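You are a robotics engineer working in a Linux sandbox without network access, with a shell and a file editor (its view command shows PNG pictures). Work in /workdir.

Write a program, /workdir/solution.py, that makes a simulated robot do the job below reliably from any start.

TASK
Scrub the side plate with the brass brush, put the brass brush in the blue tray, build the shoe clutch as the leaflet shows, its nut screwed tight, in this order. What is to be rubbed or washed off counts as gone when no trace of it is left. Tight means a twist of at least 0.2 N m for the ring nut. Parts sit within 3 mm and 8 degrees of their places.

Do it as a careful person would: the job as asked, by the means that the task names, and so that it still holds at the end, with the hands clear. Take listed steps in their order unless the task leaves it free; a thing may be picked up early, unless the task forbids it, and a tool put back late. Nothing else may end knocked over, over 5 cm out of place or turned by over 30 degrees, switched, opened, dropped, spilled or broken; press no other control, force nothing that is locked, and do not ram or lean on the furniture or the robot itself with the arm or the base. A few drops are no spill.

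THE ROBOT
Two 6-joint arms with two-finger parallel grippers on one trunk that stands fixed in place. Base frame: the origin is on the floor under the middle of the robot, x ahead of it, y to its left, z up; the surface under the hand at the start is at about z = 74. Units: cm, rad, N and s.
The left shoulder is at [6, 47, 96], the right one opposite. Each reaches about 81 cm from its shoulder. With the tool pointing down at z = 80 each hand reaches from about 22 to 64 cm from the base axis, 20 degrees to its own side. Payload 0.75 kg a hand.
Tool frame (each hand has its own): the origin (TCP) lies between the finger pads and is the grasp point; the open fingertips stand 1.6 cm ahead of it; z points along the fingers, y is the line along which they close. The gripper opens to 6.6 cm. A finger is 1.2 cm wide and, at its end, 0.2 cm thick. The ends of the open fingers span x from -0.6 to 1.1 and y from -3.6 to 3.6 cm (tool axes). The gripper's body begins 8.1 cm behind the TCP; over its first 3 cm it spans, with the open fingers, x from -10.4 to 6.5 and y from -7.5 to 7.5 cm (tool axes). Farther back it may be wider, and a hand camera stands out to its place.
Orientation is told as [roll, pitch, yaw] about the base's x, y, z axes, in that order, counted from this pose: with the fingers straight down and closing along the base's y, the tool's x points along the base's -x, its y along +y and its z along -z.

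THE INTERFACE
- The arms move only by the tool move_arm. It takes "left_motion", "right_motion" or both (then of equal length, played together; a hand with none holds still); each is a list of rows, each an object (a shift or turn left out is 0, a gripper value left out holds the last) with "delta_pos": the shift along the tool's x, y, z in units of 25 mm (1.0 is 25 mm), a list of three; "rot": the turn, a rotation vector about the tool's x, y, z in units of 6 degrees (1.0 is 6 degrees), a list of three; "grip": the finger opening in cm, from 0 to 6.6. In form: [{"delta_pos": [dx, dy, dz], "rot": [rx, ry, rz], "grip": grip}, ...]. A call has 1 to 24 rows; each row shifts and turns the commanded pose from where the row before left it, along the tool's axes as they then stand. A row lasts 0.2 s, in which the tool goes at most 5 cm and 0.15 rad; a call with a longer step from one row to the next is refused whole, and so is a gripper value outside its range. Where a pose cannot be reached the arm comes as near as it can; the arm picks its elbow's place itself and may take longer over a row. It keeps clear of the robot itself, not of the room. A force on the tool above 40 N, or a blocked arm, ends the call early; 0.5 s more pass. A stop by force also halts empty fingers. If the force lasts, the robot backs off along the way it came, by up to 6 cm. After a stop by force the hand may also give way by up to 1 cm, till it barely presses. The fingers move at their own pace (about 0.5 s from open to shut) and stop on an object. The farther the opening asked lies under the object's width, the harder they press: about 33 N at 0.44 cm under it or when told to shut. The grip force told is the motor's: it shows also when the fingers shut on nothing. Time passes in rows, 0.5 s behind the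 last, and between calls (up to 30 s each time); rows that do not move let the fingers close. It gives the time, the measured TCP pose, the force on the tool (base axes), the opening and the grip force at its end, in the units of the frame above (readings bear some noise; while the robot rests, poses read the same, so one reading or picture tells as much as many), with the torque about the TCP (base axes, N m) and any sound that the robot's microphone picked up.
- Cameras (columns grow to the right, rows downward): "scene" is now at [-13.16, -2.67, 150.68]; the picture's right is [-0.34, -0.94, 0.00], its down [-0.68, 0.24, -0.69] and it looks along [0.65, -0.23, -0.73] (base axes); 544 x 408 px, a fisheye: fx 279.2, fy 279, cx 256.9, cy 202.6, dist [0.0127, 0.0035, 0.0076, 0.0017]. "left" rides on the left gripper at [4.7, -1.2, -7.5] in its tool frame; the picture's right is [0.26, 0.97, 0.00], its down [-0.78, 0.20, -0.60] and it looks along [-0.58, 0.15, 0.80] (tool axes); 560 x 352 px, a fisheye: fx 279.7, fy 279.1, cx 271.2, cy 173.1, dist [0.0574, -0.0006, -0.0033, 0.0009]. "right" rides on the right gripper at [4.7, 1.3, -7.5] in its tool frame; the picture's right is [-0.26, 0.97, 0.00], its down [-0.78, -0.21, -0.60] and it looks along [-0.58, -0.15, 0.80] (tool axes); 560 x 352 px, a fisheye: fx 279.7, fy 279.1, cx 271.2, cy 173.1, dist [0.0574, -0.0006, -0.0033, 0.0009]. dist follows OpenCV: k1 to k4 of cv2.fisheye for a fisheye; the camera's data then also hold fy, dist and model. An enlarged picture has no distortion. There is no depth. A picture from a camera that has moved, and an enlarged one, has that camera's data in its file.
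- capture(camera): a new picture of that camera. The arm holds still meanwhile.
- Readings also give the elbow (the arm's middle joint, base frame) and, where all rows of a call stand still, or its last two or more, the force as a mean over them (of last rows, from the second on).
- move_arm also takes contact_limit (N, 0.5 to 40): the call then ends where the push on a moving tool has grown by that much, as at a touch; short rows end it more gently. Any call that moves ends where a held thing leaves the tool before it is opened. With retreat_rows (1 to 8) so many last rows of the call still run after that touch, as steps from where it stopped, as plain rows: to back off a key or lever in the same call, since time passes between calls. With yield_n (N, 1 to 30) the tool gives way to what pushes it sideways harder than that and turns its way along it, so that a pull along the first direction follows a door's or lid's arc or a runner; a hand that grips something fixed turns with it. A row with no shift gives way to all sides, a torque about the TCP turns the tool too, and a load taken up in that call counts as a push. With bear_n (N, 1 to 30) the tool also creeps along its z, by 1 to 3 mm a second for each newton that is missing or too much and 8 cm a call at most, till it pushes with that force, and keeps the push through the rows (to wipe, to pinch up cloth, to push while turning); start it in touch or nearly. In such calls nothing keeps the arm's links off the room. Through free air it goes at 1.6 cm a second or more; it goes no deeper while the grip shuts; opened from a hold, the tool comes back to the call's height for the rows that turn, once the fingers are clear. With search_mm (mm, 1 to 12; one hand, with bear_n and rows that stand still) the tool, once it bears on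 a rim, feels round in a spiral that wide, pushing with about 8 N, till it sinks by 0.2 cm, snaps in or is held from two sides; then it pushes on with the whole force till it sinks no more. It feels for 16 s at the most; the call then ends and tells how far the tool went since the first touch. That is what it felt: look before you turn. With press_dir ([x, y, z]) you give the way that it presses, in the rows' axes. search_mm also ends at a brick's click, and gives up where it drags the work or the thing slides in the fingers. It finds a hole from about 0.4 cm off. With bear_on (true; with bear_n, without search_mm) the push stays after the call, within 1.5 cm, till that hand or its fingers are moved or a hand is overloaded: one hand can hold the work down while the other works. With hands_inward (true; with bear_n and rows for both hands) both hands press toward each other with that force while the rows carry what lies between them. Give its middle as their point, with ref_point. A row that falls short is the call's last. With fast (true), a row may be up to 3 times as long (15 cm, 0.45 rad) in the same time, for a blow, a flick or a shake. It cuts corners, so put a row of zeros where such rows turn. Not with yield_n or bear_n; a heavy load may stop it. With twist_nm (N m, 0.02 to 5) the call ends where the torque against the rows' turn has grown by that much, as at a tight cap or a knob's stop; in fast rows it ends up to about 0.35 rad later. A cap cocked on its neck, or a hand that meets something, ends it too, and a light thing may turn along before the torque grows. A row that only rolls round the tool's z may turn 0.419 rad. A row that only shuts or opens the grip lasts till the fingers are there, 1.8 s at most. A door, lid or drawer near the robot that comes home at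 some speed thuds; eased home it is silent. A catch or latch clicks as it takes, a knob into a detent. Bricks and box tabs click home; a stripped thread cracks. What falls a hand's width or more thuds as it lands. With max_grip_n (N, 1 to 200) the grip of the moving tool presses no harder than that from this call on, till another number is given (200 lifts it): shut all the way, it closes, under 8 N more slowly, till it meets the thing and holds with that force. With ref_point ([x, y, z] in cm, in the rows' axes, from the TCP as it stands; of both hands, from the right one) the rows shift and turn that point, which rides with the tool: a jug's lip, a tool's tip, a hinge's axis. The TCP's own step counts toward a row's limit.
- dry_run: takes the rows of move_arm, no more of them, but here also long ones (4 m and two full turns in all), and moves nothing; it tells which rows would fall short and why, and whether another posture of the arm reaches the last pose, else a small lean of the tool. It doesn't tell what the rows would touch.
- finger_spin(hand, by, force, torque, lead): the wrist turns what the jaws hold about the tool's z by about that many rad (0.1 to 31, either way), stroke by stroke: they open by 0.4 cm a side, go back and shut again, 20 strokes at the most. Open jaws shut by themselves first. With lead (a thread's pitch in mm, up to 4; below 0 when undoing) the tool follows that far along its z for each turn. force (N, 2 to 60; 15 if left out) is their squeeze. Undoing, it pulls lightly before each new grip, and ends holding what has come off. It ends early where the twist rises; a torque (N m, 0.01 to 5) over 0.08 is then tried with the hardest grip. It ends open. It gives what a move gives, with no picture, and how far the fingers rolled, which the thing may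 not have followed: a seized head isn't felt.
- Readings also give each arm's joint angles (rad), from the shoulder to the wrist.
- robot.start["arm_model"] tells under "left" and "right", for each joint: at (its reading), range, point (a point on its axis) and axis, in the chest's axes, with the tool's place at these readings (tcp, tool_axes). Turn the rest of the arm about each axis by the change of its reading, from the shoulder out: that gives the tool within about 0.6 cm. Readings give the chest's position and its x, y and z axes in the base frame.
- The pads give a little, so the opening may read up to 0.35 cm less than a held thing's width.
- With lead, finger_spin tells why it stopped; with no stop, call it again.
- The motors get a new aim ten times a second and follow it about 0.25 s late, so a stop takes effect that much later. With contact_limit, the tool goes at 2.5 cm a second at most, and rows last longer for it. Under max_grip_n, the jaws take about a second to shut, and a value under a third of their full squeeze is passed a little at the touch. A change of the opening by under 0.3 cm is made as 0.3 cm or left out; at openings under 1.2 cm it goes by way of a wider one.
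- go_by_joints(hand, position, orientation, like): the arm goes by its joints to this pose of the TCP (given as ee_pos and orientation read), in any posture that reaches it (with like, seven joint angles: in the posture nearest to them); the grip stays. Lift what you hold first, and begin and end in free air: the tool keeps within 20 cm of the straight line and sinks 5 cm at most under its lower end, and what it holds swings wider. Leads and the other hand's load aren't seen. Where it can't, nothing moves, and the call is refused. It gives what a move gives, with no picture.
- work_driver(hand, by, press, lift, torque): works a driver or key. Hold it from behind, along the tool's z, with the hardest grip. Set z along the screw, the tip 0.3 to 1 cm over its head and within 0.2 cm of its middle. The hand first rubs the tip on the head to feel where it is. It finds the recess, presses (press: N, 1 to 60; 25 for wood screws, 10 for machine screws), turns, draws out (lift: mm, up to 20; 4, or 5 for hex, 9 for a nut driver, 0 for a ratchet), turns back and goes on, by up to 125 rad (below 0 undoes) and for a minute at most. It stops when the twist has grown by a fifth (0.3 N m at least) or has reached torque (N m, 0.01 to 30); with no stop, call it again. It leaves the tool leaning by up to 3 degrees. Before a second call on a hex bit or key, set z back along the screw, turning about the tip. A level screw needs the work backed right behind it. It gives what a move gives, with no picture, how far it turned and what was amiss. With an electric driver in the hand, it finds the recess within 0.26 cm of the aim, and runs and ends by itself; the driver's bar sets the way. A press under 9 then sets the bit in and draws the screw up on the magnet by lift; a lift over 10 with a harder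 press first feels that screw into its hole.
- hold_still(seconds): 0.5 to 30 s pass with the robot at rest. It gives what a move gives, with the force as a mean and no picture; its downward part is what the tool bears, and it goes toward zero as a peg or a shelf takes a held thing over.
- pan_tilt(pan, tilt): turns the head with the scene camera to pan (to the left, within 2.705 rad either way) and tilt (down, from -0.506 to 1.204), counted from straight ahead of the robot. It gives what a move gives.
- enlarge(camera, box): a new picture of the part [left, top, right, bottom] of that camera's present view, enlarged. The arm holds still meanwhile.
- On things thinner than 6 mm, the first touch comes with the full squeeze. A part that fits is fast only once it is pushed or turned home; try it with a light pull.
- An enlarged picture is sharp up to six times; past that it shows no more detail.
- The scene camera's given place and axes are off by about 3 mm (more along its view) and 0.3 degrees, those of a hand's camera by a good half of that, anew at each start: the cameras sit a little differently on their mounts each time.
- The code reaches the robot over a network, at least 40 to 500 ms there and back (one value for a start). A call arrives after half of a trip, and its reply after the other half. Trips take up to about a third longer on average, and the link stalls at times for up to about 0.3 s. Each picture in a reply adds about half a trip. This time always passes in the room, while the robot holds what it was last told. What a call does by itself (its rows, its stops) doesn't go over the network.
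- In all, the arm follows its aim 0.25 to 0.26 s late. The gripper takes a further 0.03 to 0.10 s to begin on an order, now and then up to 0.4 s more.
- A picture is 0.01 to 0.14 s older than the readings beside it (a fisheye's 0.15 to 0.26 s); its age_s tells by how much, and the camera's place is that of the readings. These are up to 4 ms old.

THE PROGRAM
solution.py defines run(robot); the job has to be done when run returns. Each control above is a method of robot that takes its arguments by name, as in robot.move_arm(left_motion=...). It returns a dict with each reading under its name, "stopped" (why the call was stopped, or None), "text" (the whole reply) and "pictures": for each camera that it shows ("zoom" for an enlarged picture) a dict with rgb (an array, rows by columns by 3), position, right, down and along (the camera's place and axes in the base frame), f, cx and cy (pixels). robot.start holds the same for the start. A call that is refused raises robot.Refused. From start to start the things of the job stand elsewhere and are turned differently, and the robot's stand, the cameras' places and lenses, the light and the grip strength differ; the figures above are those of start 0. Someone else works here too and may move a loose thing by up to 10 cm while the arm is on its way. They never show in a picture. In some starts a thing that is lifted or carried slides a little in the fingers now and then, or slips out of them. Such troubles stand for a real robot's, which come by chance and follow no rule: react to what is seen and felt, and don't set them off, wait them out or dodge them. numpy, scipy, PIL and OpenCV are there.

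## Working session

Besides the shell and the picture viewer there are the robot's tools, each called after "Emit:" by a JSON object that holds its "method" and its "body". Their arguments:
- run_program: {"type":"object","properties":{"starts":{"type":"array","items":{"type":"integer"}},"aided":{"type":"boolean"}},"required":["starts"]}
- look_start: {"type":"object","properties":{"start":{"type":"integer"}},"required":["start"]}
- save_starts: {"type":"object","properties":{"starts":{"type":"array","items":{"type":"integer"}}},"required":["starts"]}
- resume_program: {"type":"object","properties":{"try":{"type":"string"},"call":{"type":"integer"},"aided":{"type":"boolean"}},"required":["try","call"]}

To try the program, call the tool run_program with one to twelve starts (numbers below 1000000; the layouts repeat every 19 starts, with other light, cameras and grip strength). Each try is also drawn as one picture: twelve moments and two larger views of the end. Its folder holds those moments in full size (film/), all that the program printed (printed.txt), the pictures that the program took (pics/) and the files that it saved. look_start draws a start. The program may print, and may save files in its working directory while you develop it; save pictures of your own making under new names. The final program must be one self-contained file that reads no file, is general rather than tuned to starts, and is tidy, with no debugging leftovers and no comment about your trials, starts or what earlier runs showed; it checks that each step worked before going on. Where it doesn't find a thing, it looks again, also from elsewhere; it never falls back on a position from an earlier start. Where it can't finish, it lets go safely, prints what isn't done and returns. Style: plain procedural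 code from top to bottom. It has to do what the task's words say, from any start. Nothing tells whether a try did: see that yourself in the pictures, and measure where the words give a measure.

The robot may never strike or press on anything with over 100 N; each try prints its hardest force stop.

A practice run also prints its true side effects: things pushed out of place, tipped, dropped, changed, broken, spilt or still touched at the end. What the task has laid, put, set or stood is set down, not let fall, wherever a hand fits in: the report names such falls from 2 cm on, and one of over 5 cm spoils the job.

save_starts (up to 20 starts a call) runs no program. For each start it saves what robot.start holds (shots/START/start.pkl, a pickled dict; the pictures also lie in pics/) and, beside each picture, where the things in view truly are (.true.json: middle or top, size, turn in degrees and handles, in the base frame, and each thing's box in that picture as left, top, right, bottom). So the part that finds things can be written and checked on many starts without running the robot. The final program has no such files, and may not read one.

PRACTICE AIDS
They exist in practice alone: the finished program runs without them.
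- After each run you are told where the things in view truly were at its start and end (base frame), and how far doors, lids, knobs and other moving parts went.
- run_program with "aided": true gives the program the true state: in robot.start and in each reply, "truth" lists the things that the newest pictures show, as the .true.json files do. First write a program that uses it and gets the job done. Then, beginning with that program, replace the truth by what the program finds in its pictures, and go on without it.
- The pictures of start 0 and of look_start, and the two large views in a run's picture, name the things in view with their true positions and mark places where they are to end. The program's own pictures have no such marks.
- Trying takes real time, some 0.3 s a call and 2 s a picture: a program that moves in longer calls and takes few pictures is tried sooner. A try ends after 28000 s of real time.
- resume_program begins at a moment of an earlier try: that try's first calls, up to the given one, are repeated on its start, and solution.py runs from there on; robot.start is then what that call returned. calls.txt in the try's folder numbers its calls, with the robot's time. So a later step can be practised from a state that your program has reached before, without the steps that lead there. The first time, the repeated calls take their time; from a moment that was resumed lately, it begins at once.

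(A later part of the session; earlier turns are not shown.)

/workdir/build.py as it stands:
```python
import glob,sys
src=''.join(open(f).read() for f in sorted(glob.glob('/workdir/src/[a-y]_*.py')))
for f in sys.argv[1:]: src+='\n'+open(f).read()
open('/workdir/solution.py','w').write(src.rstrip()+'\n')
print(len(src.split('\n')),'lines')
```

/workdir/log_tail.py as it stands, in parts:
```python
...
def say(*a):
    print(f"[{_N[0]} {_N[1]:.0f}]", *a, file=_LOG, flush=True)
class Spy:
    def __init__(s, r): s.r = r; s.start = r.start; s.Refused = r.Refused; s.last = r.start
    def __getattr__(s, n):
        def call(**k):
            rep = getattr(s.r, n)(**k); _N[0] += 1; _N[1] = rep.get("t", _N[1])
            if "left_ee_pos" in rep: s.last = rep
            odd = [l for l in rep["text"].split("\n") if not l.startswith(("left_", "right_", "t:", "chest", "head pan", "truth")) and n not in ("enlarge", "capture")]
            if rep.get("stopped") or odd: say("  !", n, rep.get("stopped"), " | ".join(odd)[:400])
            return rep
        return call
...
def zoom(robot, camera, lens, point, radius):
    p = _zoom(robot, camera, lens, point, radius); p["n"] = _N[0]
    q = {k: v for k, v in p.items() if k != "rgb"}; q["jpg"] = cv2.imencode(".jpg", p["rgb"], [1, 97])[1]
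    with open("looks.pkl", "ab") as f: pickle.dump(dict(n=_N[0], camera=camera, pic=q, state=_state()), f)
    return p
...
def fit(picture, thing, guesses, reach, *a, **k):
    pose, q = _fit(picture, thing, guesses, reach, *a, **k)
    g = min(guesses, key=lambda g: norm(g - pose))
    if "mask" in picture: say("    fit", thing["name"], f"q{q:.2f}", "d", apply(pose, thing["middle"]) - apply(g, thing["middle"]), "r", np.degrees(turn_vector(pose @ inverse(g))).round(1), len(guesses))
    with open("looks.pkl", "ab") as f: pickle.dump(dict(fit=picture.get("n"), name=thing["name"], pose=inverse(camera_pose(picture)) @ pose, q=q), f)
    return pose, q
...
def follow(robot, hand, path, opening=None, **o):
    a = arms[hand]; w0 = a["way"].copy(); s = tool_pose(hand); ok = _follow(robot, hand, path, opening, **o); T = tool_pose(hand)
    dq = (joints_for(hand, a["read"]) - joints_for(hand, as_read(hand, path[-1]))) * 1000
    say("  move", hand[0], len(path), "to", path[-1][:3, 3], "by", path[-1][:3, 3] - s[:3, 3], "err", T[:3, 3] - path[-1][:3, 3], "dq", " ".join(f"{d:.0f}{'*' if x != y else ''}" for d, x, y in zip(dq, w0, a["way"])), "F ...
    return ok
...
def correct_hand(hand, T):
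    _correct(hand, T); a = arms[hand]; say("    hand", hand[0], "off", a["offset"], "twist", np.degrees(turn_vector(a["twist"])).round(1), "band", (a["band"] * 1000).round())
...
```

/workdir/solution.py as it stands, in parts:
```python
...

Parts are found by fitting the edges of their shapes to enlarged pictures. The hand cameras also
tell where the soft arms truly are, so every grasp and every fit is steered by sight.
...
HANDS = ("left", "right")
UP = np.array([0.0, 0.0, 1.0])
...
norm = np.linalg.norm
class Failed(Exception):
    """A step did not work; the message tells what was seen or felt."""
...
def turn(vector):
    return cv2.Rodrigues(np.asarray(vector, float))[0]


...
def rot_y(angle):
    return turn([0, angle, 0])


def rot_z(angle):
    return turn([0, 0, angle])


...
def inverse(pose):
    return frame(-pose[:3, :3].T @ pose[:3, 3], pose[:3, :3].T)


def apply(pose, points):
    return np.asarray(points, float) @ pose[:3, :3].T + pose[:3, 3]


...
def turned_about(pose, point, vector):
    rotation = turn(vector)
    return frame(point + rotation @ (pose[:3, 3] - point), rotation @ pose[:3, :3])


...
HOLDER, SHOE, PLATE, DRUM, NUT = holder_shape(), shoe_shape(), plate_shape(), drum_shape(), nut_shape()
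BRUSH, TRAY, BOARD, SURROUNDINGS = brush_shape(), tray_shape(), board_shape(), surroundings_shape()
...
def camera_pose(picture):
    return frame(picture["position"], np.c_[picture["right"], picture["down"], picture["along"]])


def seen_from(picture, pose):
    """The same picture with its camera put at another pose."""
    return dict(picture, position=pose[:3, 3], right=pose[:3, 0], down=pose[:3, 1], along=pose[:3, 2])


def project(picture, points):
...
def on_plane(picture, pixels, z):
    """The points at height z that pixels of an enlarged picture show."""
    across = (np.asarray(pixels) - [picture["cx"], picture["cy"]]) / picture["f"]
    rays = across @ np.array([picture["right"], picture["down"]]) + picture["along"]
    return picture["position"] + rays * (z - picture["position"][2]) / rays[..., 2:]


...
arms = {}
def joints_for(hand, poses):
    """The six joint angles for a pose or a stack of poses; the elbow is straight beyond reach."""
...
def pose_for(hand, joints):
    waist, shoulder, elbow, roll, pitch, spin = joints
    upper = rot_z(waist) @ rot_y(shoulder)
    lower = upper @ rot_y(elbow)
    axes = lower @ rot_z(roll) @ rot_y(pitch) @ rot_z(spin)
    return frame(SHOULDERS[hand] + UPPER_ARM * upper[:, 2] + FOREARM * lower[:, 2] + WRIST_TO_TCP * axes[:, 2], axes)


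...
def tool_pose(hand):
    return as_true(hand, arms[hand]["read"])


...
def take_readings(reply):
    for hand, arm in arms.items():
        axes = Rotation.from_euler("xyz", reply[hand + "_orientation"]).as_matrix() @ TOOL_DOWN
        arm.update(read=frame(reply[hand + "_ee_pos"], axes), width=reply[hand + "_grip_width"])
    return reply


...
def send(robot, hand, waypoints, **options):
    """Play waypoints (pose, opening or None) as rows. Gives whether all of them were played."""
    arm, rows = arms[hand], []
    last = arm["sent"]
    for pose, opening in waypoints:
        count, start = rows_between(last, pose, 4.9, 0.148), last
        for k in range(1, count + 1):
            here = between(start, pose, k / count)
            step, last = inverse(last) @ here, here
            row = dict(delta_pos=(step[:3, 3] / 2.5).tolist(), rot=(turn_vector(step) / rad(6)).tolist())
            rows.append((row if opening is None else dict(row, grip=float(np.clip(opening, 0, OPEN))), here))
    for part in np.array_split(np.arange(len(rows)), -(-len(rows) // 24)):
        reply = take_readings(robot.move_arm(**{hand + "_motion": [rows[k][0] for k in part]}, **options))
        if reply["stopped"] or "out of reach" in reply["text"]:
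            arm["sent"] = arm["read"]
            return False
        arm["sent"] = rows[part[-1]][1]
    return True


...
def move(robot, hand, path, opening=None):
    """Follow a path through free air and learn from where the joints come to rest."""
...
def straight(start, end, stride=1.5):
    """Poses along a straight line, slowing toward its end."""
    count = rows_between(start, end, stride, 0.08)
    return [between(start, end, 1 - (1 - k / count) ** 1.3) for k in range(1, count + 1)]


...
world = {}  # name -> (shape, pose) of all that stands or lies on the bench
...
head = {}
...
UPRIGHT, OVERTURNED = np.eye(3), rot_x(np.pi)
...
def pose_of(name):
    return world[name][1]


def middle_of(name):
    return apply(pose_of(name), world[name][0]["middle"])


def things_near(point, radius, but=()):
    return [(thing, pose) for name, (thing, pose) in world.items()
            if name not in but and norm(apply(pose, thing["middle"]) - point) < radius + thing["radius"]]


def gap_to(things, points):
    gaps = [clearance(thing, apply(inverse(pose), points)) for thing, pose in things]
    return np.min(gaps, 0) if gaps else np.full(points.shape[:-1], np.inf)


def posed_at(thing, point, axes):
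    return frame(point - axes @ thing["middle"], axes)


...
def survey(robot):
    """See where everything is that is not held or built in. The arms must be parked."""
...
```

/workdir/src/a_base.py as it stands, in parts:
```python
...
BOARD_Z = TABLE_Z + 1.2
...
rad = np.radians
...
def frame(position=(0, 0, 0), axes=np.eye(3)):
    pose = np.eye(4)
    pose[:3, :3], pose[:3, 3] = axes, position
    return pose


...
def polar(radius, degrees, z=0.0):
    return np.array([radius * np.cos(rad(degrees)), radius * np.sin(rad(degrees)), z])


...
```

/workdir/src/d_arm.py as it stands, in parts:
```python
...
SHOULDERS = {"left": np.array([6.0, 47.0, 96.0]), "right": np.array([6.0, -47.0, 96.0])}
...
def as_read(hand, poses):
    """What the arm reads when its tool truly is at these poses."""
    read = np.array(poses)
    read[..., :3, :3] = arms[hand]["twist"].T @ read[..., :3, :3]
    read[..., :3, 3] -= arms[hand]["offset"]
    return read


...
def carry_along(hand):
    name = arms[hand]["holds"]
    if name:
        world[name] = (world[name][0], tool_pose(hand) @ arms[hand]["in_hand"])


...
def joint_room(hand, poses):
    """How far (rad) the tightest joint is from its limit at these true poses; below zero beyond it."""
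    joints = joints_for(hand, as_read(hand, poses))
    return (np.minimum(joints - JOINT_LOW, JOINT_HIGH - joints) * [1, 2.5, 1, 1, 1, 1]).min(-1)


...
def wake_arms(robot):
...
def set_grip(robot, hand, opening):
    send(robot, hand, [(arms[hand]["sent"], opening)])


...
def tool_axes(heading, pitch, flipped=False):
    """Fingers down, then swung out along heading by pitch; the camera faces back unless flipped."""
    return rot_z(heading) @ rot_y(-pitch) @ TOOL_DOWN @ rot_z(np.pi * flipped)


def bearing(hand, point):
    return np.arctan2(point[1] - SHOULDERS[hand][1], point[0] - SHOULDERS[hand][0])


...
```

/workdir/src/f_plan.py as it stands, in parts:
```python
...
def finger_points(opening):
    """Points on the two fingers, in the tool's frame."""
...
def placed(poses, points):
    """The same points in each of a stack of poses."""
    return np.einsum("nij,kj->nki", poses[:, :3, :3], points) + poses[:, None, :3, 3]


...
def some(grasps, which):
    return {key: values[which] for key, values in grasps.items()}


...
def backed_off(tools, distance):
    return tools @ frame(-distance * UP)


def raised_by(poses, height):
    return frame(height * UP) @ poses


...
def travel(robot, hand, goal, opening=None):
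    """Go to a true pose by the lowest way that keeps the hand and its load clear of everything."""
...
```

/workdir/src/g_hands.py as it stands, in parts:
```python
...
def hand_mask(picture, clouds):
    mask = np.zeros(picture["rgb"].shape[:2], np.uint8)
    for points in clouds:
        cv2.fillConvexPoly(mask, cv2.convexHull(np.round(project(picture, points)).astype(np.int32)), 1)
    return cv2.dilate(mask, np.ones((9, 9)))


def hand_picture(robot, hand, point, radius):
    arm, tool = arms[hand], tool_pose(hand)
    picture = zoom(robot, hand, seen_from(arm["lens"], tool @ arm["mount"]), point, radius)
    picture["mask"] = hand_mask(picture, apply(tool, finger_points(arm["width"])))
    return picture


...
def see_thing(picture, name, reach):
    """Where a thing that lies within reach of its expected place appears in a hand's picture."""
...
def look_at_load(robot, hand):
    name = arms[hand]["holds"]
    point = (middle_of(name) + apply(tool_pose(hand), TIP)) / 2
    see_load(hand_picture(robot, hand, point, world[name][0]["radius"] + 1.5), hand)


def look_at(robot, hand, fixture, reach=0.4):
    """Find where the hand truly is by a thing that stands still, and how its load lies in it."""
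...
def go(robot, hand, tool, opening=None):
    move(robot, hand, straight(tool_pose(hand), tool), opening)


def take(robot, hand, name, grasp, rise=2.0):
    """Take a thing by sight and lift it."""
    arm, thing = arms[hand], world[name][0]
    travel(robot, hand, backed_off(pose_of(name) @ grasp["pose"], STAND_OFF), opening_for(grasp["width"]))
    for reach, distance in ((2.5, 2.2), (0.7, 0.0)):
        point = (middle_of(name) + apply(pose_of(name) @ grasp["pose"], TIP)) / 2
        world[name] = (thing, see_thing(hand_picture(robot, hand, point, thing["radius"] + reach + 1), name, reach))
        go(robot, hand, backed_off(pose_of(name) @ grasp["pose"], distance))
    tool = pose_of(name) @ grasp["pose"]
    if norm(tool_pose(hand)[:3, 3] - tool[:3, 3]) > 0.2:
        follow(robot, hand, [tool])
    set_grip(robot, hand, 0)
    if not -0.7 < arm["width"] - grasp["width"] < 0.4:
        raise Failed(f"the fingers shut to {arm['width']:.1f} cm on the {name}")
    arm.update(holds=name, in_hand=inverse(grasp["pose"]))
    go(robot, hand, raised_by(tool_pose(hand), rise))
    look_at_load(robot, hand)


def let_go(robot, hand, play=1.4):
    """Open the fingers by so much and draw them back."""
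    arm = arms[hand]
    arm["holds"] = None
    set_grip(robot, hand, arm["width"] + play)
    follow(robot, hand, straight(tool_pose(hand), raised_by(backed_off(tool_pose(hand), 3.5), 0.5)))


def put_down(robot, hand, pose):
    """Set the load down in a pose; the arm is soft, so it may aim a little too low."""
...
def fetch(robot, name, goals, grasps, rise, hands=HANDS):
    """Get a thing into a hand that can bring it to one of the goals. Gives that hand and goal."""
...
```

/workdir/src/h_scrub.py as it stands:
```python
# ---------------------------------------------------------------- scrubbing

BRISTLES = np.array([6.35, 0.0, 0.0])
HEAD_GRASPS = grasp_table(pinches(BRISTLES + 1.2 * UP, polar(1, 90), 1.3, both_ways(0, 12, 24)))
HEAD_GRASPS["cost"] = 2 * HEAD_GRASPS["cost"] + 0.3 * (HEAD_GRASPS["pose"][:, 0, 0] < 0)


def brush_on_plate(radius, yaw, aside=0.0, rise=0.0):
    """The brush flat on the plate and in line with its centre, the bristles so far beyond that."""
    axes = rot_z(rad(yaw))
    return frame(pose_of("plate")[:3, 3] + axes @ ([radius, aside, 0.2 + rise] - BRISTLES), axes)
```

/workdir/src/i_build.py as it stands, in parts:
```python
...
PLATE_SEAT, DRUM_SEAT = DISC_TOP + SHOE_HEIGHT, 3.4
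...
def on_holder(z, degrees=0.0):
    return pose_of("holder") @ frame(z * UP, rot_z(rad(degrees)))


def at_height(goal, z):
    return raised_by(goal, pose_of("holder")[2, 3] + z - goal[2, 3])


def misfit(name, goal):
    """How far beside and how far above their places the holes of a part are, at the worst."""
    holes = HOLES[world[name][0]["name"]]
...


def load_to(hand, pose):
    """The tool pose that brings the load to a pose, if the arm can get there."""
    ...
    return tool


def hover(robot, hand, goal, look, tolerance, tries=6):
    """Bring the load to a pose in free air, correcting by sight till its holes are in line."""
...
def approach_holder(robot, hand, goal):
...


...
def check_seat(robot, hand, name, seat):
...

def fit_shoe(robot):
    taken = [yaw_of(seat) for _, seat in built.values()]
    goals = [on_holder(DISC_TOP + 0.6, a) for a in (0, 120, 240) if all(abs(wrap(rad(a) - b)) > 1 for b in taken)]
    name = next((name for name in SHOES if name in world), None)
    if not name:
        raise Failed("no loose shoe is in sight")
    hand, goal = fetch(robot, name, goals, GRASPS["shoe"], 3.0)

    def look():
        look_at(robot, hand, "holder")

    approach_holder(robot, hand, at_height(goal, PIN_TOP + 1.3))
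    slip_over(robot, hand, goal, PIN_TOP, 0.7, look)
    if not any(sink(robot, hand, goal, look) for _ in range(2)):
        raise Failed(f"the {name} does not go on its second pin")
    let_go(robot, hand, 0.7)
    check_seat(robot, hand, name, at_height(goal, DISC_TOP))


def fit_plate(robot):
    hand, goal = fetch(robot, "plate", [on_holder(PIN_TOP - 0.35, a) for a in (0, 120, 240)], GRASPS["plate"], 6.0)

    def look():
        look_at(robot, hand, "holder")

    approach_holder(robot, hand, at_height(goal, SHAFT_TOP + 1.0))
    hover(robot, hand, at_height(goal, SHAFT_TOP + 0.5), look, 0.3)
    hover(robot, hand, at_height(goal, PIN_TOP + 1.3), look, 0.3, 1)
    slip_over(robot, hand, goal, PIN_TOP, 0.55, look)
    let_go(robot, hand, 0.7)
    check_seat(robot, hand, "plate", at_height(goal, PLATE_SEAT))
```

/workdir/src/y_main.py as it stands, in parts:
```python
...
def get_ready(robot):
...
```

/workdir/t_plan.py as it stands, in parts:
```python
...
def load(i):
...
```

```bash
cd /workdir && cat > t.py <<'E'
from dev import *
s=pickle.load(open('shots/0/start.pkl','rb'))
class R: start=s
wake_arms(R)
for H in ((53.3,3),(53.3,-2),(53.3,8),(48.3,-2),(58.3,-7),(58.3,13),(58.3,-2)):
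    hand='left' if H[1]>0 else 'right'; out=[]
    for p in (12,20,26,33,40,47,54):
        P=np.array([*H,BOARD_Z+9.8]); b=bearing(hand,P); a=np.arange(-120,121,3)
        T=np.array([frame(P-tool_axes(b+rad(x),rad(p))@TIP,tool_axes(b+rad(x),rad(p))) for x in a])
        ok=a[np.minimum(joint_room(hand,T),joint_room(hand,raised_by(T,1.5)))>0.12]
        out.append(f"{p}:{ok.min()}..{ok.max()}({len(ok)*3})" if len(ok) else f"{p}:-")
    print(H,*out)
E
python3 t.py
```

```text
(53.3, 3) 12:- 20:-30..30(63) 26:-45..45(93) 33:-54..54(111) 40:-60..60(123) 47:-63..63(96) 54:-63..63(90)
(53.3, -2) 12:- 20:-18..18(39) 26:-39..39(81) 33:-51..51(105) 40:-57..57(117) 47:-60..60(90) 54:-63..63(90)
(53.3, 8) 12:-42..42(87) 20:-63..63(129) 26:-69..69(141) 33:-72..72(147) 40:-72..72(126) 47:-75..75(114) 54:-75..75(114)
(48.3, -2) 12:-33..33(69) 20:-60..60(123) 26:-66..66(135) 33:-69..69(141) 40:-72..72(132) 47:-72..72(108) 54:-72..72(108)
(58.3, -7) 12:- 20:- 26:-36..36(75) 33:-48..48(99) 40:-54..54(111) 47:-57..57(90) 54:-60..60(84)
(58.3, 13) 12:-18..18(39) 20:-54..54(111) 26:-60..60(123) 33:-66..66(135) 40:-69..69(132) 47:-69..69(102) 54:-72..72(108)
(58.3, -2) 12:- 20:- 26:- 33:-24..24(51) 40:-39..39(81) 47:-45..45(78) 54:-48..48(66)
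```

```bash
cd /workdir && cat >> src/i_build.py <<'E'
def look_from_head(robot, hand):
    """Find where the hand truly is by its load, seen from the head; its height is taken as known."""
    arm, tool = arms[hand], tool_pose(hand)
    thing, pose = world[arm["holds"]]
    picture = zoom(robot, "scene", head["lens"], middle_of(arm["holds"]) - 3 * UP, 11)
    picture["mask"] = hand_mask(picture, [*apply(tool, finger_points(arm["width"])), apply(tool, BODY)])
    seen, quality = fit(picture, thing, [pose], 1.5, (), (0.5, 0.5, 0.5, 0.06, 0.06, 0.001))
    if quality < 0.35:
        raise Failed(f"the {arm['holds']} is not clear to see")
    middle = on_plane(picture, project(picture, apply(seen, thing["middle"])), middle_of(arm["holds"])[2])
    correct_hand(hand, posed_at(thing, middle, seen[:3, :3]) @ inverse(arm["in_hand"]))


def stroke_range(hand, nut, in_hand):
    """The turns of the nut (rad, from its pose) between which the arm can lead it without a break."""
    angles = rad(np.arange(-180, 180, 3))
    tools = np.array([turned_about(nut, nut[:3, 3], angle * UP) @ inverse(in_hand) for angle in angles])
    free = (np.minimum(joint_room(hand, tools), joint_room(hand, raised_by(tools, 1.5))) > 0.12)
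    runs = [list(run) for is_free, run in itertools.groupby(range(len(angles)), free.__getitem__) if is_free]
    return angles[max(runs, key=len)][[0, -1]] if runs else np.zeros(2)


E
python3 - <<'E'
s=open('/workdir/src/g_hands.py').read()
s=s.replace('''        world[name] = (thing, see_thing(hand_picture(robot, hand, point, thing["radius"] + reach + 1), name, reach))
''','''        seen = see_thing(hand_picture(robot, hand, point, thing["radius"] + reach + 1), name, reach)
        too_high = apply(seen, thing["middle"])[2] - middle_of(name)[2]
        world[name] = (thing, raised_by(seen, -too_high))
        correct_hand(hand, raised_by(tool_pose(hand), -too_high))
''')
open('/workdir/src/g_hands.py','w').write(s)
E
cat > exp1.py <<'E'
import traceback
def attempt(robot, f, *a):
    try: f(robot, *a); say("OK", f.__name__); return True
    except Exception as e:
        say("FAILED", f.__name__, traceback.format_exc()[-500:] if not isinstance(e, Failed) else e)
        for h in HANDS:
            if tool_pose(h)[2, 3] < 92:
                let_go(robot, h, 1.0); follow(robot, h, straight(tool_pose(h), raised_by(backed_off(tool_pose(h), 3), 3)))
        return False
def scene(robot, point, r):
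    p = zoom(robot, "scene", head["lens"], point, r); return p
def tell(robot, *names):
    r = robot.capture(camera="scene")
    say("truth", [(t["name"], t.get("centre"), t.get("yaw"), t.get("tilt")) for t in r.get("truth", []) if any(n in t["name"] for n in names)])
def exp_scrub(robot):
    goals = [brush_on_plate(3.3, yaw, 0, 0.5) for yaw in range(0, 360, 30)]
    hand, goal = fetch(robot, "brush", goals, HEAD_GRASPS, 3.0, ["left"])
    arm = arms[hand]; P = pose_of("plate")[:3, 3]
    def ease(y0):
        poses = np.array([brush_on_plate(r, y0 + d) for r in (3.3, -3.3) for d in range(0, 181, 15)]); T = poses @ inverse(arm["in_hand"])
        if np.abs(np.diff(joints_for(hand, T)[:13, 5])).max() > 1: return -9
        return min(joint_room(hand, T).min() / .25, gap_to(things_near(P, 25, but=["brush", "plate", "board"]), placed(poses, BRUSH["skin"])).min() / .7, 1) + .01 * joint_room(hand, T).mean()
    y0 = max(range(0, 360, 15), key=ease); say("yaw0", y0, ease(y0))
    def tool(*a): return brush_on_plate(*a) @ inverse(arm["in_hand"])
    def shot(yaw):
        go(robot, hand, raised_by(tool_pose(hand), 2)); travel(robot, hand, tool(1, yaw, 0, 5)); look_at(robot, hand, "plate", 1.5)
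    travel(robot, hand, tool(1, y0, 0, 5)); look_at(robot, hand, "plate", 2.5)
    for radius, depth, zig, yaws in ((3.3, 0.5, 0, np.arange(0, 181, 7.5)), (-3.3, 0.5, 1.0, np.arange(180, -1, -6)), (3.3, 1.2, 1.0, np.arange(0, 181, 6)), (-3.3, 1.2, 1.0, np.arange(180, -1, -6))):
        go(robot, hand, tool(radius, y0 + yaws[0], 0, 1.0)); look_at(robot, hand, "plate", .8)
        follow(robot, hand, straight(tool_pose(hand), tool(radius, y0 + yaws[0], 0, -depth), .5)); look_at(robot, hand, "plate", .8)
        for part in np.array_split(np.arange(len(yaws)), 3):
            follow(robot, hand, [tool(radius, y0 + yaws[k], zig * (-1) ** k, -depth) for k in part])
            look_at(robot, hand, "plate", .8)
        shot(y0 + yaws[-1]); scene(robot, P, 6)
    lying = rot_y(rad(-3))
    goals = [pose_of("tray") @ frame((0, 0, 0.1), rot_z(rad(a)) @ lying) for a in (0, 180)]
    goal = max(goals, key=lambda g: joint_room(hand, g @ inverse(arm["in_hand"])))
    travel(robot, hand, raised_by(goal, 5) @ inverse(arm["in_hand"])); look_at(robot, hand, "tray", 2.0)
    put_down(robot, hand, goal)
def exp_drum(robot):
    hand, goal = fetch(robot, "drum", [on_holder(DRUM_SEAT, a) for a in range(0, 360, 10)], GRASPS["drum"], 7.5)
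    def look(): look_from_head(robot, hand)
    travel(robot, hand, load_to(hand, at_height(goal, 12))); look_at_load(robot, hand); look(); tell(robot, "drum", "holder")
    hover(robot, hand, at_height(goal, 10.4), look, 0.08); tell(robot, "drum", "holder")
    for z in (9.2, 8.3, 7.3, 6.3, 5.3, 4.3, 3.4):
        follow(robot, hand, straight(tool_pose(hand), load_to(hand, at_height(goal, z)), 0.35)); look_at_load(robot, hand); look()
        if misfit("drum", at_height(goal, z))[1] > 0.5:
            tell(robot, "drum", "holder")
            r = take_readings(robot.move_arm(**{hand + "_motion": [dict(delta_pos=[0, 0, 0])] * 2}, bear_n=10, search_mm=4, press_dir=(-tool_pose(hand)[2, :3]).tolist()))
            arms[hand]["sent"] = pose_for(hand, joints_for(hand, arms[hand]["read"]) - arms[hand]["lag"])
            look_at_load(robot, hand); look(); misfit("drum", at_height(goal, z)); tell(robot, "drum", "holder")
            if pose_of("drum")[2, 3] - BOARD_Z < 4: break
    let_go(robot, hand); tell(robot, "drum", "holder")
    check_seat(robot, hand, "drum", goal)
def exp_nut(robot):
    G = GRASPS["nut"]; pit = np.degrees(np.arccos(np.abs(G["pose"][:, 2, 2]))); G = some(G, (pit > 30) & (pit < 42))
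    hand, goal = fetch(robot, "nut", [on_holder(9.4, a) @ posed_at(NUT, O, w) for a in range(0, 360, 10) for w in (UPRIGHT, OVERTURNED)], G, 2.5)
    arm = arms[hand]
    if goal[2, 2] < 0:
        flip = posed_at(NUT, NUT["middle"], OVERTURNED); goal = goal @ flip; arm["in_hand"] = arm["in_hand"] @ flip; carry_along(hand)
    def look(): look_at(robot, hand, "holder")
    low, high = stroke_range(hand, goal, arm["in_hand"]); say("range", np.degrees([low, high]))
    def at(z, a): return at_height(turned_about(goal, goal[:3, 3], a * UP), z)
    def height(): return pose_of("nut")[2, 3] - BOARD_Z
    approach_holder(robot, hand, at(11, high)); hover(robot, hand, at(10.15, high), look, 0.05)
    for z in (9.6, 9.2):
        follow(robot, hand, straight(tool_pose(hand), load_to(hand, at(z, high)), .3)); look(); misfit("nut", at(z, high))
    for a in np.linspace(high, low, 6)[1:]:
        z = height() - .25
        follow(robot, hand, [load_to(hand, at(z, b)) for b in np.linspace(a + (high - low) / 5, a, 5)[1:]]); look(); misfit("nut", at(z, a))
        say("torque", robot.last[hand + "_torque"])
    tell(robot, "nut")
    grip = arm["in_hand"].copy()
    for stroke in range(7):
        z = height(); arm["holds"] = None; set_grip(robot, hand, 4.4)
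        move(robot, hand, [at(z + .1, a) @ inverse(grip) for a in np.linspace(low, high, int((high - low) / .14) + 2)[1:]])
        world["nut"] = (NUT, at(z, high)); pic = hand_picture(robot, hand, middle_of("nut"), 9)
        H = see_thing(pic, "holder", .8); T = pose_of("holder") @ inverse(H); correct_hand(hand, T @ tool_pose(hand)); pic = seen_from(pic, T @ camera_pose(pic))
        world["nut"] = (NUT, see_thing(pic, "nut", .6)); misfit("nut", at(z, high)); z = height()
        follow(robot, hand, [at(z, high) @ inverse(grip)]); set_grip(robot, hand, 0); arm.update(holds="nut", in_hand=grip.copy())
        follow(robot, hand, [at(z - .15, a) @ inverse(grip) for a in np.linspace(high, low, int((high - low) / .14) + 2)[1:]])
        say("torque", robot.last[hand + "_torque"]); look(); misfit("nut", at(z, low))
    let_go(robot, hand); tell(robot, "nut")
def run(robot):
    robot = Spy(robot); key = round(robot.start["left_ee_pos"][0], 2); which = WHICH[key]
    get_ready(robot); survey(robot)
    for step in which:
        if not attempt(robot, globals()[step]) and step == "fit_shoe": pass
        attempt(robot, clear_view)
E
python3 - <<'E'
import pickle
W={3:['exp_scrub','fit_plate'],0:['fit_shoe']*3+['fit_plate'],5:['exp_nut','fit_shoe'],7:['exp_drum','exp_nut']}
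d={round(pickle.load(open(f'/workdir/shots/{i}/start.pkl','rb'))['left_ee_pos'][0],2):v for i,v in W.items()}
open('/workdir/which.py','w').write('WHICH='+repr(d)+'\n'); print(d)
E
sed -i 's/np.array(d)/d/' which.py; python3 build.py log_tail.py exp1.py which.py; python3 -m pyflakes solution.py 2>/dev/null | head
```

```text
{35.77: ['exp_scrub', 'fit_plate'], 35.07: ['fit_shoe', 'fit_shoe', 'fit_shoe', 'fit_plate'], 32.71: ['exp_nut', 'fit_shoe'], 33.45: ['exp_drum', 'exp_nut']}
1536 lines
```

```bash
cd /workdir && cat > fake.py <<'E'
"""Offline stand-in: ideal kinematics, blank pictures, fits return their guess."""
import sys,os,pickle,glob,time,numpy as np
from scipy.spatial.transform import Rotation
os.makedirs('/tmp/fake',exist_ok=True); os.chdir('/tmp/fake')
for f in ('looks.pkl',):
    if os.path.exists(f): os.remove(f)
i=int(sys.argv[1]); G={}
exec(compile(open('/workdir/solution.py').read(),'solution.py','exec'),G)
g=type('g',(),{'__getattr__':lambda s,k:G[k]})()
start=pickle.load(open(f'/workdir/shots/{i}/start.pkl','rb'))
pics=[e.get('pic',e) for e in pickle.load(open(sorted(glob.glob(f'/workdir/runs/00[67]_start{i%19}/log.pkl'))[-1],'rb'))]
class R:
    class Refused(Exception): pass
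    def __init__(s):
        s.start=start; s.t=0; s.calls=0; s.pics=0
        s.T={h:g.frame(start[h+'_ee_pos'],Rotation.from_euler('xyz',start[h+'_orientation']).as_matrix()@g.TOOL_DOWN) for h in g.HANDS}; s.w={h:6.6 for h in g.HANDS}
    def reply(s,text='',**k):
        s.calls+=1; s.t+=.3; r=dict(t=s.t,stopped=None,text=text,**k)
        for h,T in s.T.items():
            q=g.joints_for(h,T)+np.array([1.5,10,-1,-1,6,5])*0e-3; T=g.pose_for(h,q)
            r.update({h+'_ee_pos':T[:3,3].tolist(),h+'_orientation':Rotation.from_matrix(T[:3,:3]@g.TOOL_DOWN).as_euler('xyz').tolist(),h+'_grip_width':s.w[h],h+'_contact_force':[0,0,0],h+'_torque':[0,0,0],h+'_grip_force':0})
        return r
    def move_arm(s,**k):
        text=''; n=0
        for h in g.HANDS:
            rows=k.get(h+'_motion',[]); assert len(rows)<=24; n=max(n,len(rows))
            for row in rows:
                d=np.array(row.get('delta_pos',[0,0,0]))*2.5; w=np.array(row.get('rot',[0,0,0]))*np.radians(6); m=3 if k.get('fast') else 1
                assert np.linalg.norm(d)<=5*m and np.linalg.norm(w)<=.15*m,(d,w)
                s.T[h]=s.T[h]@g.frame(d,g.turn(w)); q=g.joints_for(h,s.T[h])
                if (q<g.JOINT_LOW-.2).any() or (q>g.JOINT_HIGH+.1).any() or q[2]<.01: text='out of reach'; print('REACH',h,q.round(2))
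                if 'grip' in row:
                    s.w[h]=row['grip']
                    if row['grip']==0:
                        tip=g.apply(s.T[h],g.TIP); n_=min((x for x in g.world if x in g.LOOSE),key=lambda x:g.gap_to([g.world[x]],tip[None])[0])
                        s.w[h]=dict(shoe=2.35,plate=2.8,drum=3.8,nut=2.6,brush=1.3)[g.world[n_][0]['name']]
        s.t+=.2*n+.5; return s.reply(text)
    def pan_tilt(s,**k): return s.reply()
    def hold_still(s,seconds): s.t+=seconds; return s.reply()
    def capture(s,camera): s.pics+=1; return s.reply(pictures={camera:pics[0] if camera=='scene' else start['pictures'][camera]})
    def enlarge(s,camera,box): s.pics+=1; return s.reply(pictures={'zoom':dict(pics[1],f=400.,rgb=pics[1]['rgb'].copy())})
real=G['survey']; done=[]
def survey(robot):
    if done: r.pics+=5; return
    done.append(1); z=G['zoom']
    G['zoom']=lambda robot,camera,lens,point,radius: pics[1] if radius>40 else min(pics[1:],key=lambda p:np.abs(g.project(p,point)-272).max() if p is not pics[1] else 272-radius*p['f']/100*.8)
    real(robot); G['zoom']=z
    G['fit']=lambda picture,thing,guesses,*a,**k:(guesses[len(guesses)//2],.8)
    G['refine']=lambda picture,thing,pose,*a,**k:(pose,.8)
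G['survey']=survey
if len(sys.argv)>2: exec(sys.argv[2],G)
r=R(); t0=time.time(); G['run'](r); print('sim',round(r.t),'calls',r.calls,'pics',r.pics,'cpu',round(time.time()-t0),'real min',round((2.3*(r.t+time.time()-t0)+.3*r.calls+2*r.pics)/60))
E
for i in 3 0 5 7; do python3 fake.py $i; grep -E "^\[[0-9 ]*\] (OK|FAILED|range|yaw0)|-> plan|Error|File" /tmp/fake/log.txt | cut -c1-200; done
```

```text
sim 161 calls 129 pics 66 cpu 8 real min 9
[4 6]    -> plan_move left merit 1.45 p4>p0 to [35.01 23.17 77.3 ] yaw 0 goal True cpu0.1
[13 18] yaw0 60 0.10559810589609925
[80 106] OK exp_scrub
[81 109] OK clear_view
[81 109]    -> plan_move left merit 0.91 p41>p41 to [53.47  8.5  80.45] yaw -120 goal True cpu4.0
[128 157] OK fit_plate
[129 161] OK clear_view
sim 169 calls 153 pics 86 cpu 10 real min 10
[5 6]    -> plan_move right merit 1.35 p40>p40 to [53.15  3.02 79.1 ] yaw -120 goal True cpu0.3
[39 43] OK fit_shoe
[40 47] OK clear_view
[40 47]    -> plan_move right merit 1.17 p41>p40 to [53.15  3.02 79.1 ] yaw 120 goal True cpu0.2
[72 80] OK fit_shoe
[73 84] OK clear_view
[73 84]    -> plan_move left merit 1.22 p33>p40 to [53.15  3.02 79.1 ] yaw -0 goal True cpu0.1
[105 119] OK fit_shoe
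[106 122] OK clear_view
[106 122]    -> plan_move left merit 0.91 p41>p41 to [53.15  3.02 80.45] yaw -0 goal True cpu4.5
[152 165] OK fit_plate
[153 169] OK clear_view
sim 166 calls 129 pics 60 cpu 9 real min 9
[5 7]    -> plan_move left merit 1.38 p31>p33 to [48.38 -2.24 84.  ] yaw -0 goal True cpu4.4
[13 17] range [-90.  12.]
[96 125] OK exp_nut
[97 129] OK clear_view
[97 129]    -> plan_move right merit 0.94 p47>p47 to [48.38 -2.24 79.1 ] yaw 120 goal True cpu1.1
[128 163] OK fit_shoe
[129 166] OK clear_view
sim 155 calls 153 pics 78 cpu 12 real min 10
[4 6]    -> plan_move right merit 1.41 p24>p24 to [53.64 -6.96 78.6 ] yaw 100 goal True cpu4.5
[60 53] OK exp_drum
[61 57] OK clear_view
[61 57]    -> plan_move left merit 1.07 p38>p40 to [53.64 -6.96 84.  ] yaw -50 goal True cpu3.2
[69 67] range [-12.  15.]
[152 150] OK exp_nut
[153 155] OK clear_view
```

```bash
cd /workdir && python3 - <<'E'
s=open('exp1.py').read()
s=s.replace("for w in (UPRIGHT, OVERTURNED)], G, 2.5)","for w in (UPRIGHT, OVERTURNED)], G, 2.5, [min(HANDS, key=lambda h: norm(SHOULDERS[h] - middle_of('holder')))])")
s=s.replace('''    y0 = max(range(0, 360, 15), key=ease); say("yaw0", y0, ease(y0))''','''    y0 = max(range(0, 360, 15), key=ease); say("yaw0", y0, np.array([ease(y) for y in range(0, 360, 15)]))''')
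open('exp1.py','w').write(s)
E
python3 build.py log_tail.py exp1.py which.py; for i in 3 7; do python3 fake.py $i; grep -E "^\[[0-9 ]*\] (OK|FAILED|range|yaw0)|-> plan|Error|File" /tmp/fake/log.txt | cut -c1-250; done
```

```text
1536 lines
sim 161 calls 129 pics 66 cpu 8 real min 9
[4 6]    -> plan_move left merit 1.45 p4>p0 to [35.01 23.17 77.3 ] yaw 0 goal True cpu0.1
[13 18] yaw0 60 [ 0.11  0.11  0.11  0.11  0.11  0.11  0.11  0.11  0.11  0.06 -9.   -9.   -9.   -9.   -9.   -9.   -9.   -9.   -9.   -9.   -9.   -9.   -0.05  0.11]
[80 106] OK exp_scrub
[81 109] OK clear_view
[81 109]    -> plan_move left merit 0.91 p41>p41 to [53.47  8.5  80.45] yaw -120 goal True cpu4.0
[128 157] OK fit_plate
[129 161] OK clear_view
sim 218 calls 170 pics 82 cpu 15 real min 13
[4 6]    -> plan_move right merit 1.41 p24>p24 to [53.64 -6.96 78.6 ] yaw 100 goal True cpu4.3
[60 53] OK exp_drum
[61 57] OK clear_view
[61 57]    -> plan_move left merit 0.93 p12>p12 to [47.63  6.11 75.2 ] yaw 90 goal False cpu3.2
[76 77]    -> plan_move right merit 1.38 p33>p33 to [53.64 -6.96 84.  ] yaw 30 goal True cpu2.5
[86 93] range [ -6. 126.]
[169 214] OK exp_nut
[170 218] OK clear_view
```

```bash
cd /workdir && python3 - <<'E'
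s=open('src/h_scrub.py').read()
s=s[:s.index('def brush_on_plate')]+'''def brush_on_plate(azimuth, yaw, rise=0.0, radius=3.3):
    """The brush flat on the plate's ring at an azimuth; with the same yaw, its handle lies across the centre."""
    axes = rot_z(rad(yaw))
    return frame(pose_of("plate")[:3, 3] + polar(radius, azimuth, 0.2 + rise) - axes @ BRISTLES, axes)


'''
open('src/h_scrub.py','w').write(s)
s=open('exp1.py').read()
old=s[s.index('    goals = [brush_on_plate(3.3'):s.index('    lying = rot_y')]
new='''    goals = [brush_on_plate(a, a, 0.5) for a in range(0, 360, 30)]
    hand, goal = fetch(robot, "brush", goals, HEAD_GRASPS, 3.0, ["left"])
    arm = arms[hand]; P = pose_of("plate")[:3, 3]
    mid = min(range(0, 360, 3), key=lambda a: abs(joints_for(hand, as_read(hand, brush_on_plate(a, a) @ inverse(arm["in_hand"])))[5])); say("yaw0", mid)
    def tool(a, rise, zig=0, radius=3.3): return brush_on_plate(mid + a + zig, mid + np.clip(a, -158, 158), rise, radius) @ inverse(arm["in_hand"])
    def shot(a):
        go(robot, hand, raised_by(tool_pose(hand), 2)); go(robot, hand, tool(a, 5, 0, 1)); look_at(robot, hand, "plate", 1.5)
    travel(robot, hand, tool(0, 5, 0, 1)); look_at(robot, hand, "plate", 2.5)
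    for depth, zig, yaws in ((0.5, 0, np.arange(0, 181, 7.5)), (0.5, 17, np.arange(0, -181, -6)), (1.2, 17, np.arange(-180, 1, 6)), (1.2, 17, np.arange(0, 181, 6))):
        travel(robot, hand, tool(yaws[0], 5, 0, 1)); go(robot, hand, tool(yaws[0], 1.0)); look_at(robot, hand, "plate", .8)
        follow(robot, hand, straight(tool_pose(hand), tool(yaws[0], -depth), .5)); look_at(robot, hand, "plate", .8)
        for part in np.array_split(np.arange(len(yaws)), 3):
            follow(robot, hand, [tool(yaws[k], -depth, zig * (-1) ** k) for k in part])
            look_at(robot, hand, "plate", .8); say("bristles", apply(inverse(pose_of("plate")) @ pose_of("brush"), [(4.6, 0, 0), (8.1, 0, 0)]).ravel())
        shot(yaws[-1]); scene(robot, P, 6)
'''
s=s.replace(old,new)
open('exp1.py','w').write(s)
E
python3 build.py log_tail.py exp1.py which.py; for i in 3; do python3 fake.py $i; grep -E "^\[[0-9 ]*\] (OK|FAILED|range|yaw0)|-> plan|Error|File" /tmp/fake/log.txt | cut -c1-250; done
```

```text
1532 lines
sim 172 calls 134 pics 66 cpu 9 real min 10
[4 6]    -> plan_move left merit 1.45 p4>p0 to [35.01 23.17 77.3 ] yaw 0 goal True cpu0.1
[13 18] yaw0 144
[85 117] OK exp_scrub
[86 120] OK clear_view
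[86 120]    -> plan_move left merit 0.91 p41>p41 to [53.47  8.5  80.45] yaw -120 goal True cpu4.3
[133 168] OK fit_plate
[134 172] OK clear_view
```

Emit:
{"method": "run_program", "body": {"starts": [3,0,5,7], "aided": true}}

```text
start 3: the program ran to its end; ended at 140 s after 119 calls; force stops 3, the hardest at 40 N; side effects: none; picture: runs/008_start3/film.png
truly, at the start (base frame, cm): brass brush middle [37.3, 6.0, 76.8], turned -90.0 degrees; side plate middle [38.0, 22.6, 76.7], turned -90.0 degrees; tin top [53.1, 30.2, 75.6], turned -90.0 degrees; clutch shoe middle [47.6, -5.6, 75.9], turned -38.0 degrees; clutch shoe middle [39.7, -19.2, 75.7], turned 131.0 degrees; clutch shoe middle [31.0, -14.1, 75.7], turned 91.0 degrees; clutch drum middle [56.6, -17.8, 77.6], turned 160.0 degrees; ring nut middle [59.7, -2.2, 75.8], turned -174.0 degrees; blue tray middle [53.1, 30.2, 76.1], turned -90.0 degrees; shoe clutch board middle [47.8, 8.0, 75.4], turned -90.0 degrees; drive plate on its holder middle [53.3, 8.0, 80.1], turned -90.0 degrees
truly, at the end (base frame, cm): brass brush middle [53.8, 30.1, 76.7], turned -179.0 degrees; side plate middle [37.3, 24.5, 76.9], turned -99.0 degrees; tin top [53.4, 30.5, 75.6], turned -90.0 degrees; clutch shoe middle [47.6, -5.6, 75.9], turned -38.0 degrees; clutch shoe middle [39.7, -19.2, 75.7], turned 131.0 degrees; clutch shoe middle [31.0, -14.1, 75.7], turned 92.0 degrees; clutch drum middle [56.6, -17.8, 77.6], turned 160.0 degrees; ring nut middle [59.7, -2.2, 75.8], turned -174.0 degrees; blue tray middle [53.4, 30.5, 76.1], turned -90.0 degrees

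start 0: the program ran to its end; ended at 173 s after 180 calls; force stops 0; side effects: none; picture: runs/008_start0/film.png
truly, at the start (base frame, cm): brass brush middle [30.7, -2.0, 75.5], turned -101.0 degrees; side plate middle [38.0, 17.6, 76.7], turned -90.0 degrees; tin top [53.1, 25.2, 75.6], turned -90.0 degrees; clutch shoe middle [60.7, -9.2, 75.9], turned 40.0 degrees; clutch shoe middle [42.0, -18.3, 75.9], turned -38.0 degrees; clutch shoe middle [30.1, -15.4, 75.4], turned -69.0 degrees; clutch drum middle [57.9, -22.4, 77.6], turned 81.0 degrees; ring nut middle [35.8, 9.4, 75.8], turned -102.0 degrees; shoe clutch board middle [47.8, 3.0, 75.4], turned -90.0 degrees; blue tray middle [53.1, 25.2, 76.1], turned -90.0 degrees; drive plate on its holder middle [53.3, 3.0, 80.1], turned -90.0 degrees
truly, at the end (base frame, cm): brass brush middle [30.7, -2.0, 75.5], turned -101.0 degrees; side plate middle [53.4, 3.0, 80.1], turned -120.0 degrees; tin top [53.2, 25.2, 75.6], turned -90.0 degrees; clutch shoe middle [50.6, 4.2, 79.2], turned 119.0 degrees; clutch shoe middle [53.8, 0.0, 79.2], turned -120.0 degrees; clutch shoe middle [55.8, 4.9, 79.2], turned -1.0 degrees; clutch drum middle [57.9, -22.4, 77.6], turned 81.0 degrees; ring nut middle [35.8, 9.4, 75.8], turned -102.0 degrees; blue tray middle [53.2, 25.2, 76.1], turned -90.0 degrees

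start 5: the program ran to its end; ended at 155 s after 138 calls; force stops 0; side effects: none; picture: runs/008_start5/film.png
truly, at the start (base frame, cm): brass brush middle [32.3, -4.0, 76.8], turned -90.0 degrees; side plate middle [33.0, 12.6, 76.7], turned -90.0 degrees; tin top [48.1, 20.2, 75.6], turned -90.0 degrees; clutch shoe middle [40.2, -14.4, 75.9], turned 57.0 degrees; clutch shoe middle [41.2, -24.4, 75.9], turned -17.0 degrees; clutch shoe middle [29.0, -29.0, 75.7], turned -60.0 degrees; clutch drum middle [52.5, -21.2, 77.6], turned -90.0 degrees; ring nut middle [55.4, 11.2, 75.8], turned -91.0 degrees; blue tray middle [48.1, 20.2, 76.1], turned -90.0 degrees; shoe clutch board middle [42.8, -2.0, 75.4], turned -90.0 degrees; drive plate on its holder middle [48.3, -2.0, 80.1], turned -90.0 degrees
truly, at the end (base frame, cm): brass brush middle [32.4, -4.0, 76.8], turned -90.0 degrees; side plate middle [33.1, 12.6, 76.7], turned -90.0 degrees; tin top [48.2, 20.2, 75.6], turned -90.0 degrees; clutch shoe middle [47.3, -2.5, 80.1], turned 120.0 degrees; clutch shoe middle [41.3, -24.4, 75.9], turned -17.0 degrees; clutch shoe middle [29.0, -29.1, 75.7], turned -61.0 degrees; clutch drum middle [52.6, -21.2, 77.6], turned -90.0 degrees; ring nut middle [49.4, -2.4, 85.0], turned 171.0 degrees; blue tray middle [48.2, 20.2, 76.1], turned -90.0 degrees; orange washing basket middle [66.2, 38.1, 78.2], turned -93.0 degrees

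start 7: the program ran to its end; ended at 115 s after 72 calls; force stops 1, the hardest at 40 N; side effects: sc nut on the floor; picture: runs/008_start7/film.png
truly, at the start (base frame, cm): brass brush middle [37.3, -9.0, 76.8], turned -90.0 degrees; side plate middle [38.0, 7.6, 76.7], turned -90.0 degrees; tin top [53.1, 15.2, 75.6], turned -90.0 degrees; clutch shoe middle [45.0, -19.7, 75.9], turned -114.0 degrees; clutch shoe middle [32.1, -13.7, 75.9], turned -14.0 degrees; clutch shoe middle [30.8, -23.2, 75.7], turned 33.0 degrees; clutch drum middle [48.6, -32.5, 77.6], turned 87.0 degrees; ring nut middle [52.2, 7.2, 75.8], turned -73.0 degrees; shoe clutch board middle [47.8, -7.0, 75.4], turned -90.0 degrees; blue tray middle [53.1, 15.2, 76.1], turned -90.0 degrees; drive plate on its holder middle [53.3, -7.0, 80.1], turned -90.0 degrees; orange washing basket middle [63.3, 32.6, 78.2], turned -91.0 degrees; blue work shirt middle [65.6, 33.4, 78.8], its own corners (two of the hem, then the upper outer ends) [[64.9, 42.8, 74.8], [67.5, 32.3, 74.6], [52.7, 41.5, 75.6], [71.7, 40.2, 74.5]], the middle of its top edge [62.1, 22.3, 74.8], 12% lying open
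truly, at the end (base frame, cm): brass brush middle [37.3, -9.0, 76.8], turned -90.0 degrees; side plate middle [38.0, 7.6, 76.7], turned -90.0 degrees; tin top [53.1, 15.2, 75.6], turned -90.0 degrees; clutch shoe middle [45.0, -19.7, 75.9], turned -114.0 degrees; clutch shoe middle [32.1, -13.7, 75.9], turned -14.0 degrees; clutch shoe middle [30.8, -23.2, 75.7], turned 33.0 degrees; clutch drum middle [53.3, -7.1, 81.0], turned -171.0 degrees; ring nut middle [-5.9, -69.2, 0.9], turned -47.0 degrees; orange washing basket middle [63.3, 32.6, 78.2], turned -91.0 degrees; blue work shirt middle [65.6, 33.4, 78.8], its own corners (two of the hem, then the upper outer ends) [[64.9, 42.8, 74.8], [67.5, 32.3, 74.6], [52.7, 41.5, 75.6], [71.7, 40.2, 74.5]], the middle of its top edge [62.1, 22.3, 74.8], 12% lying open
```

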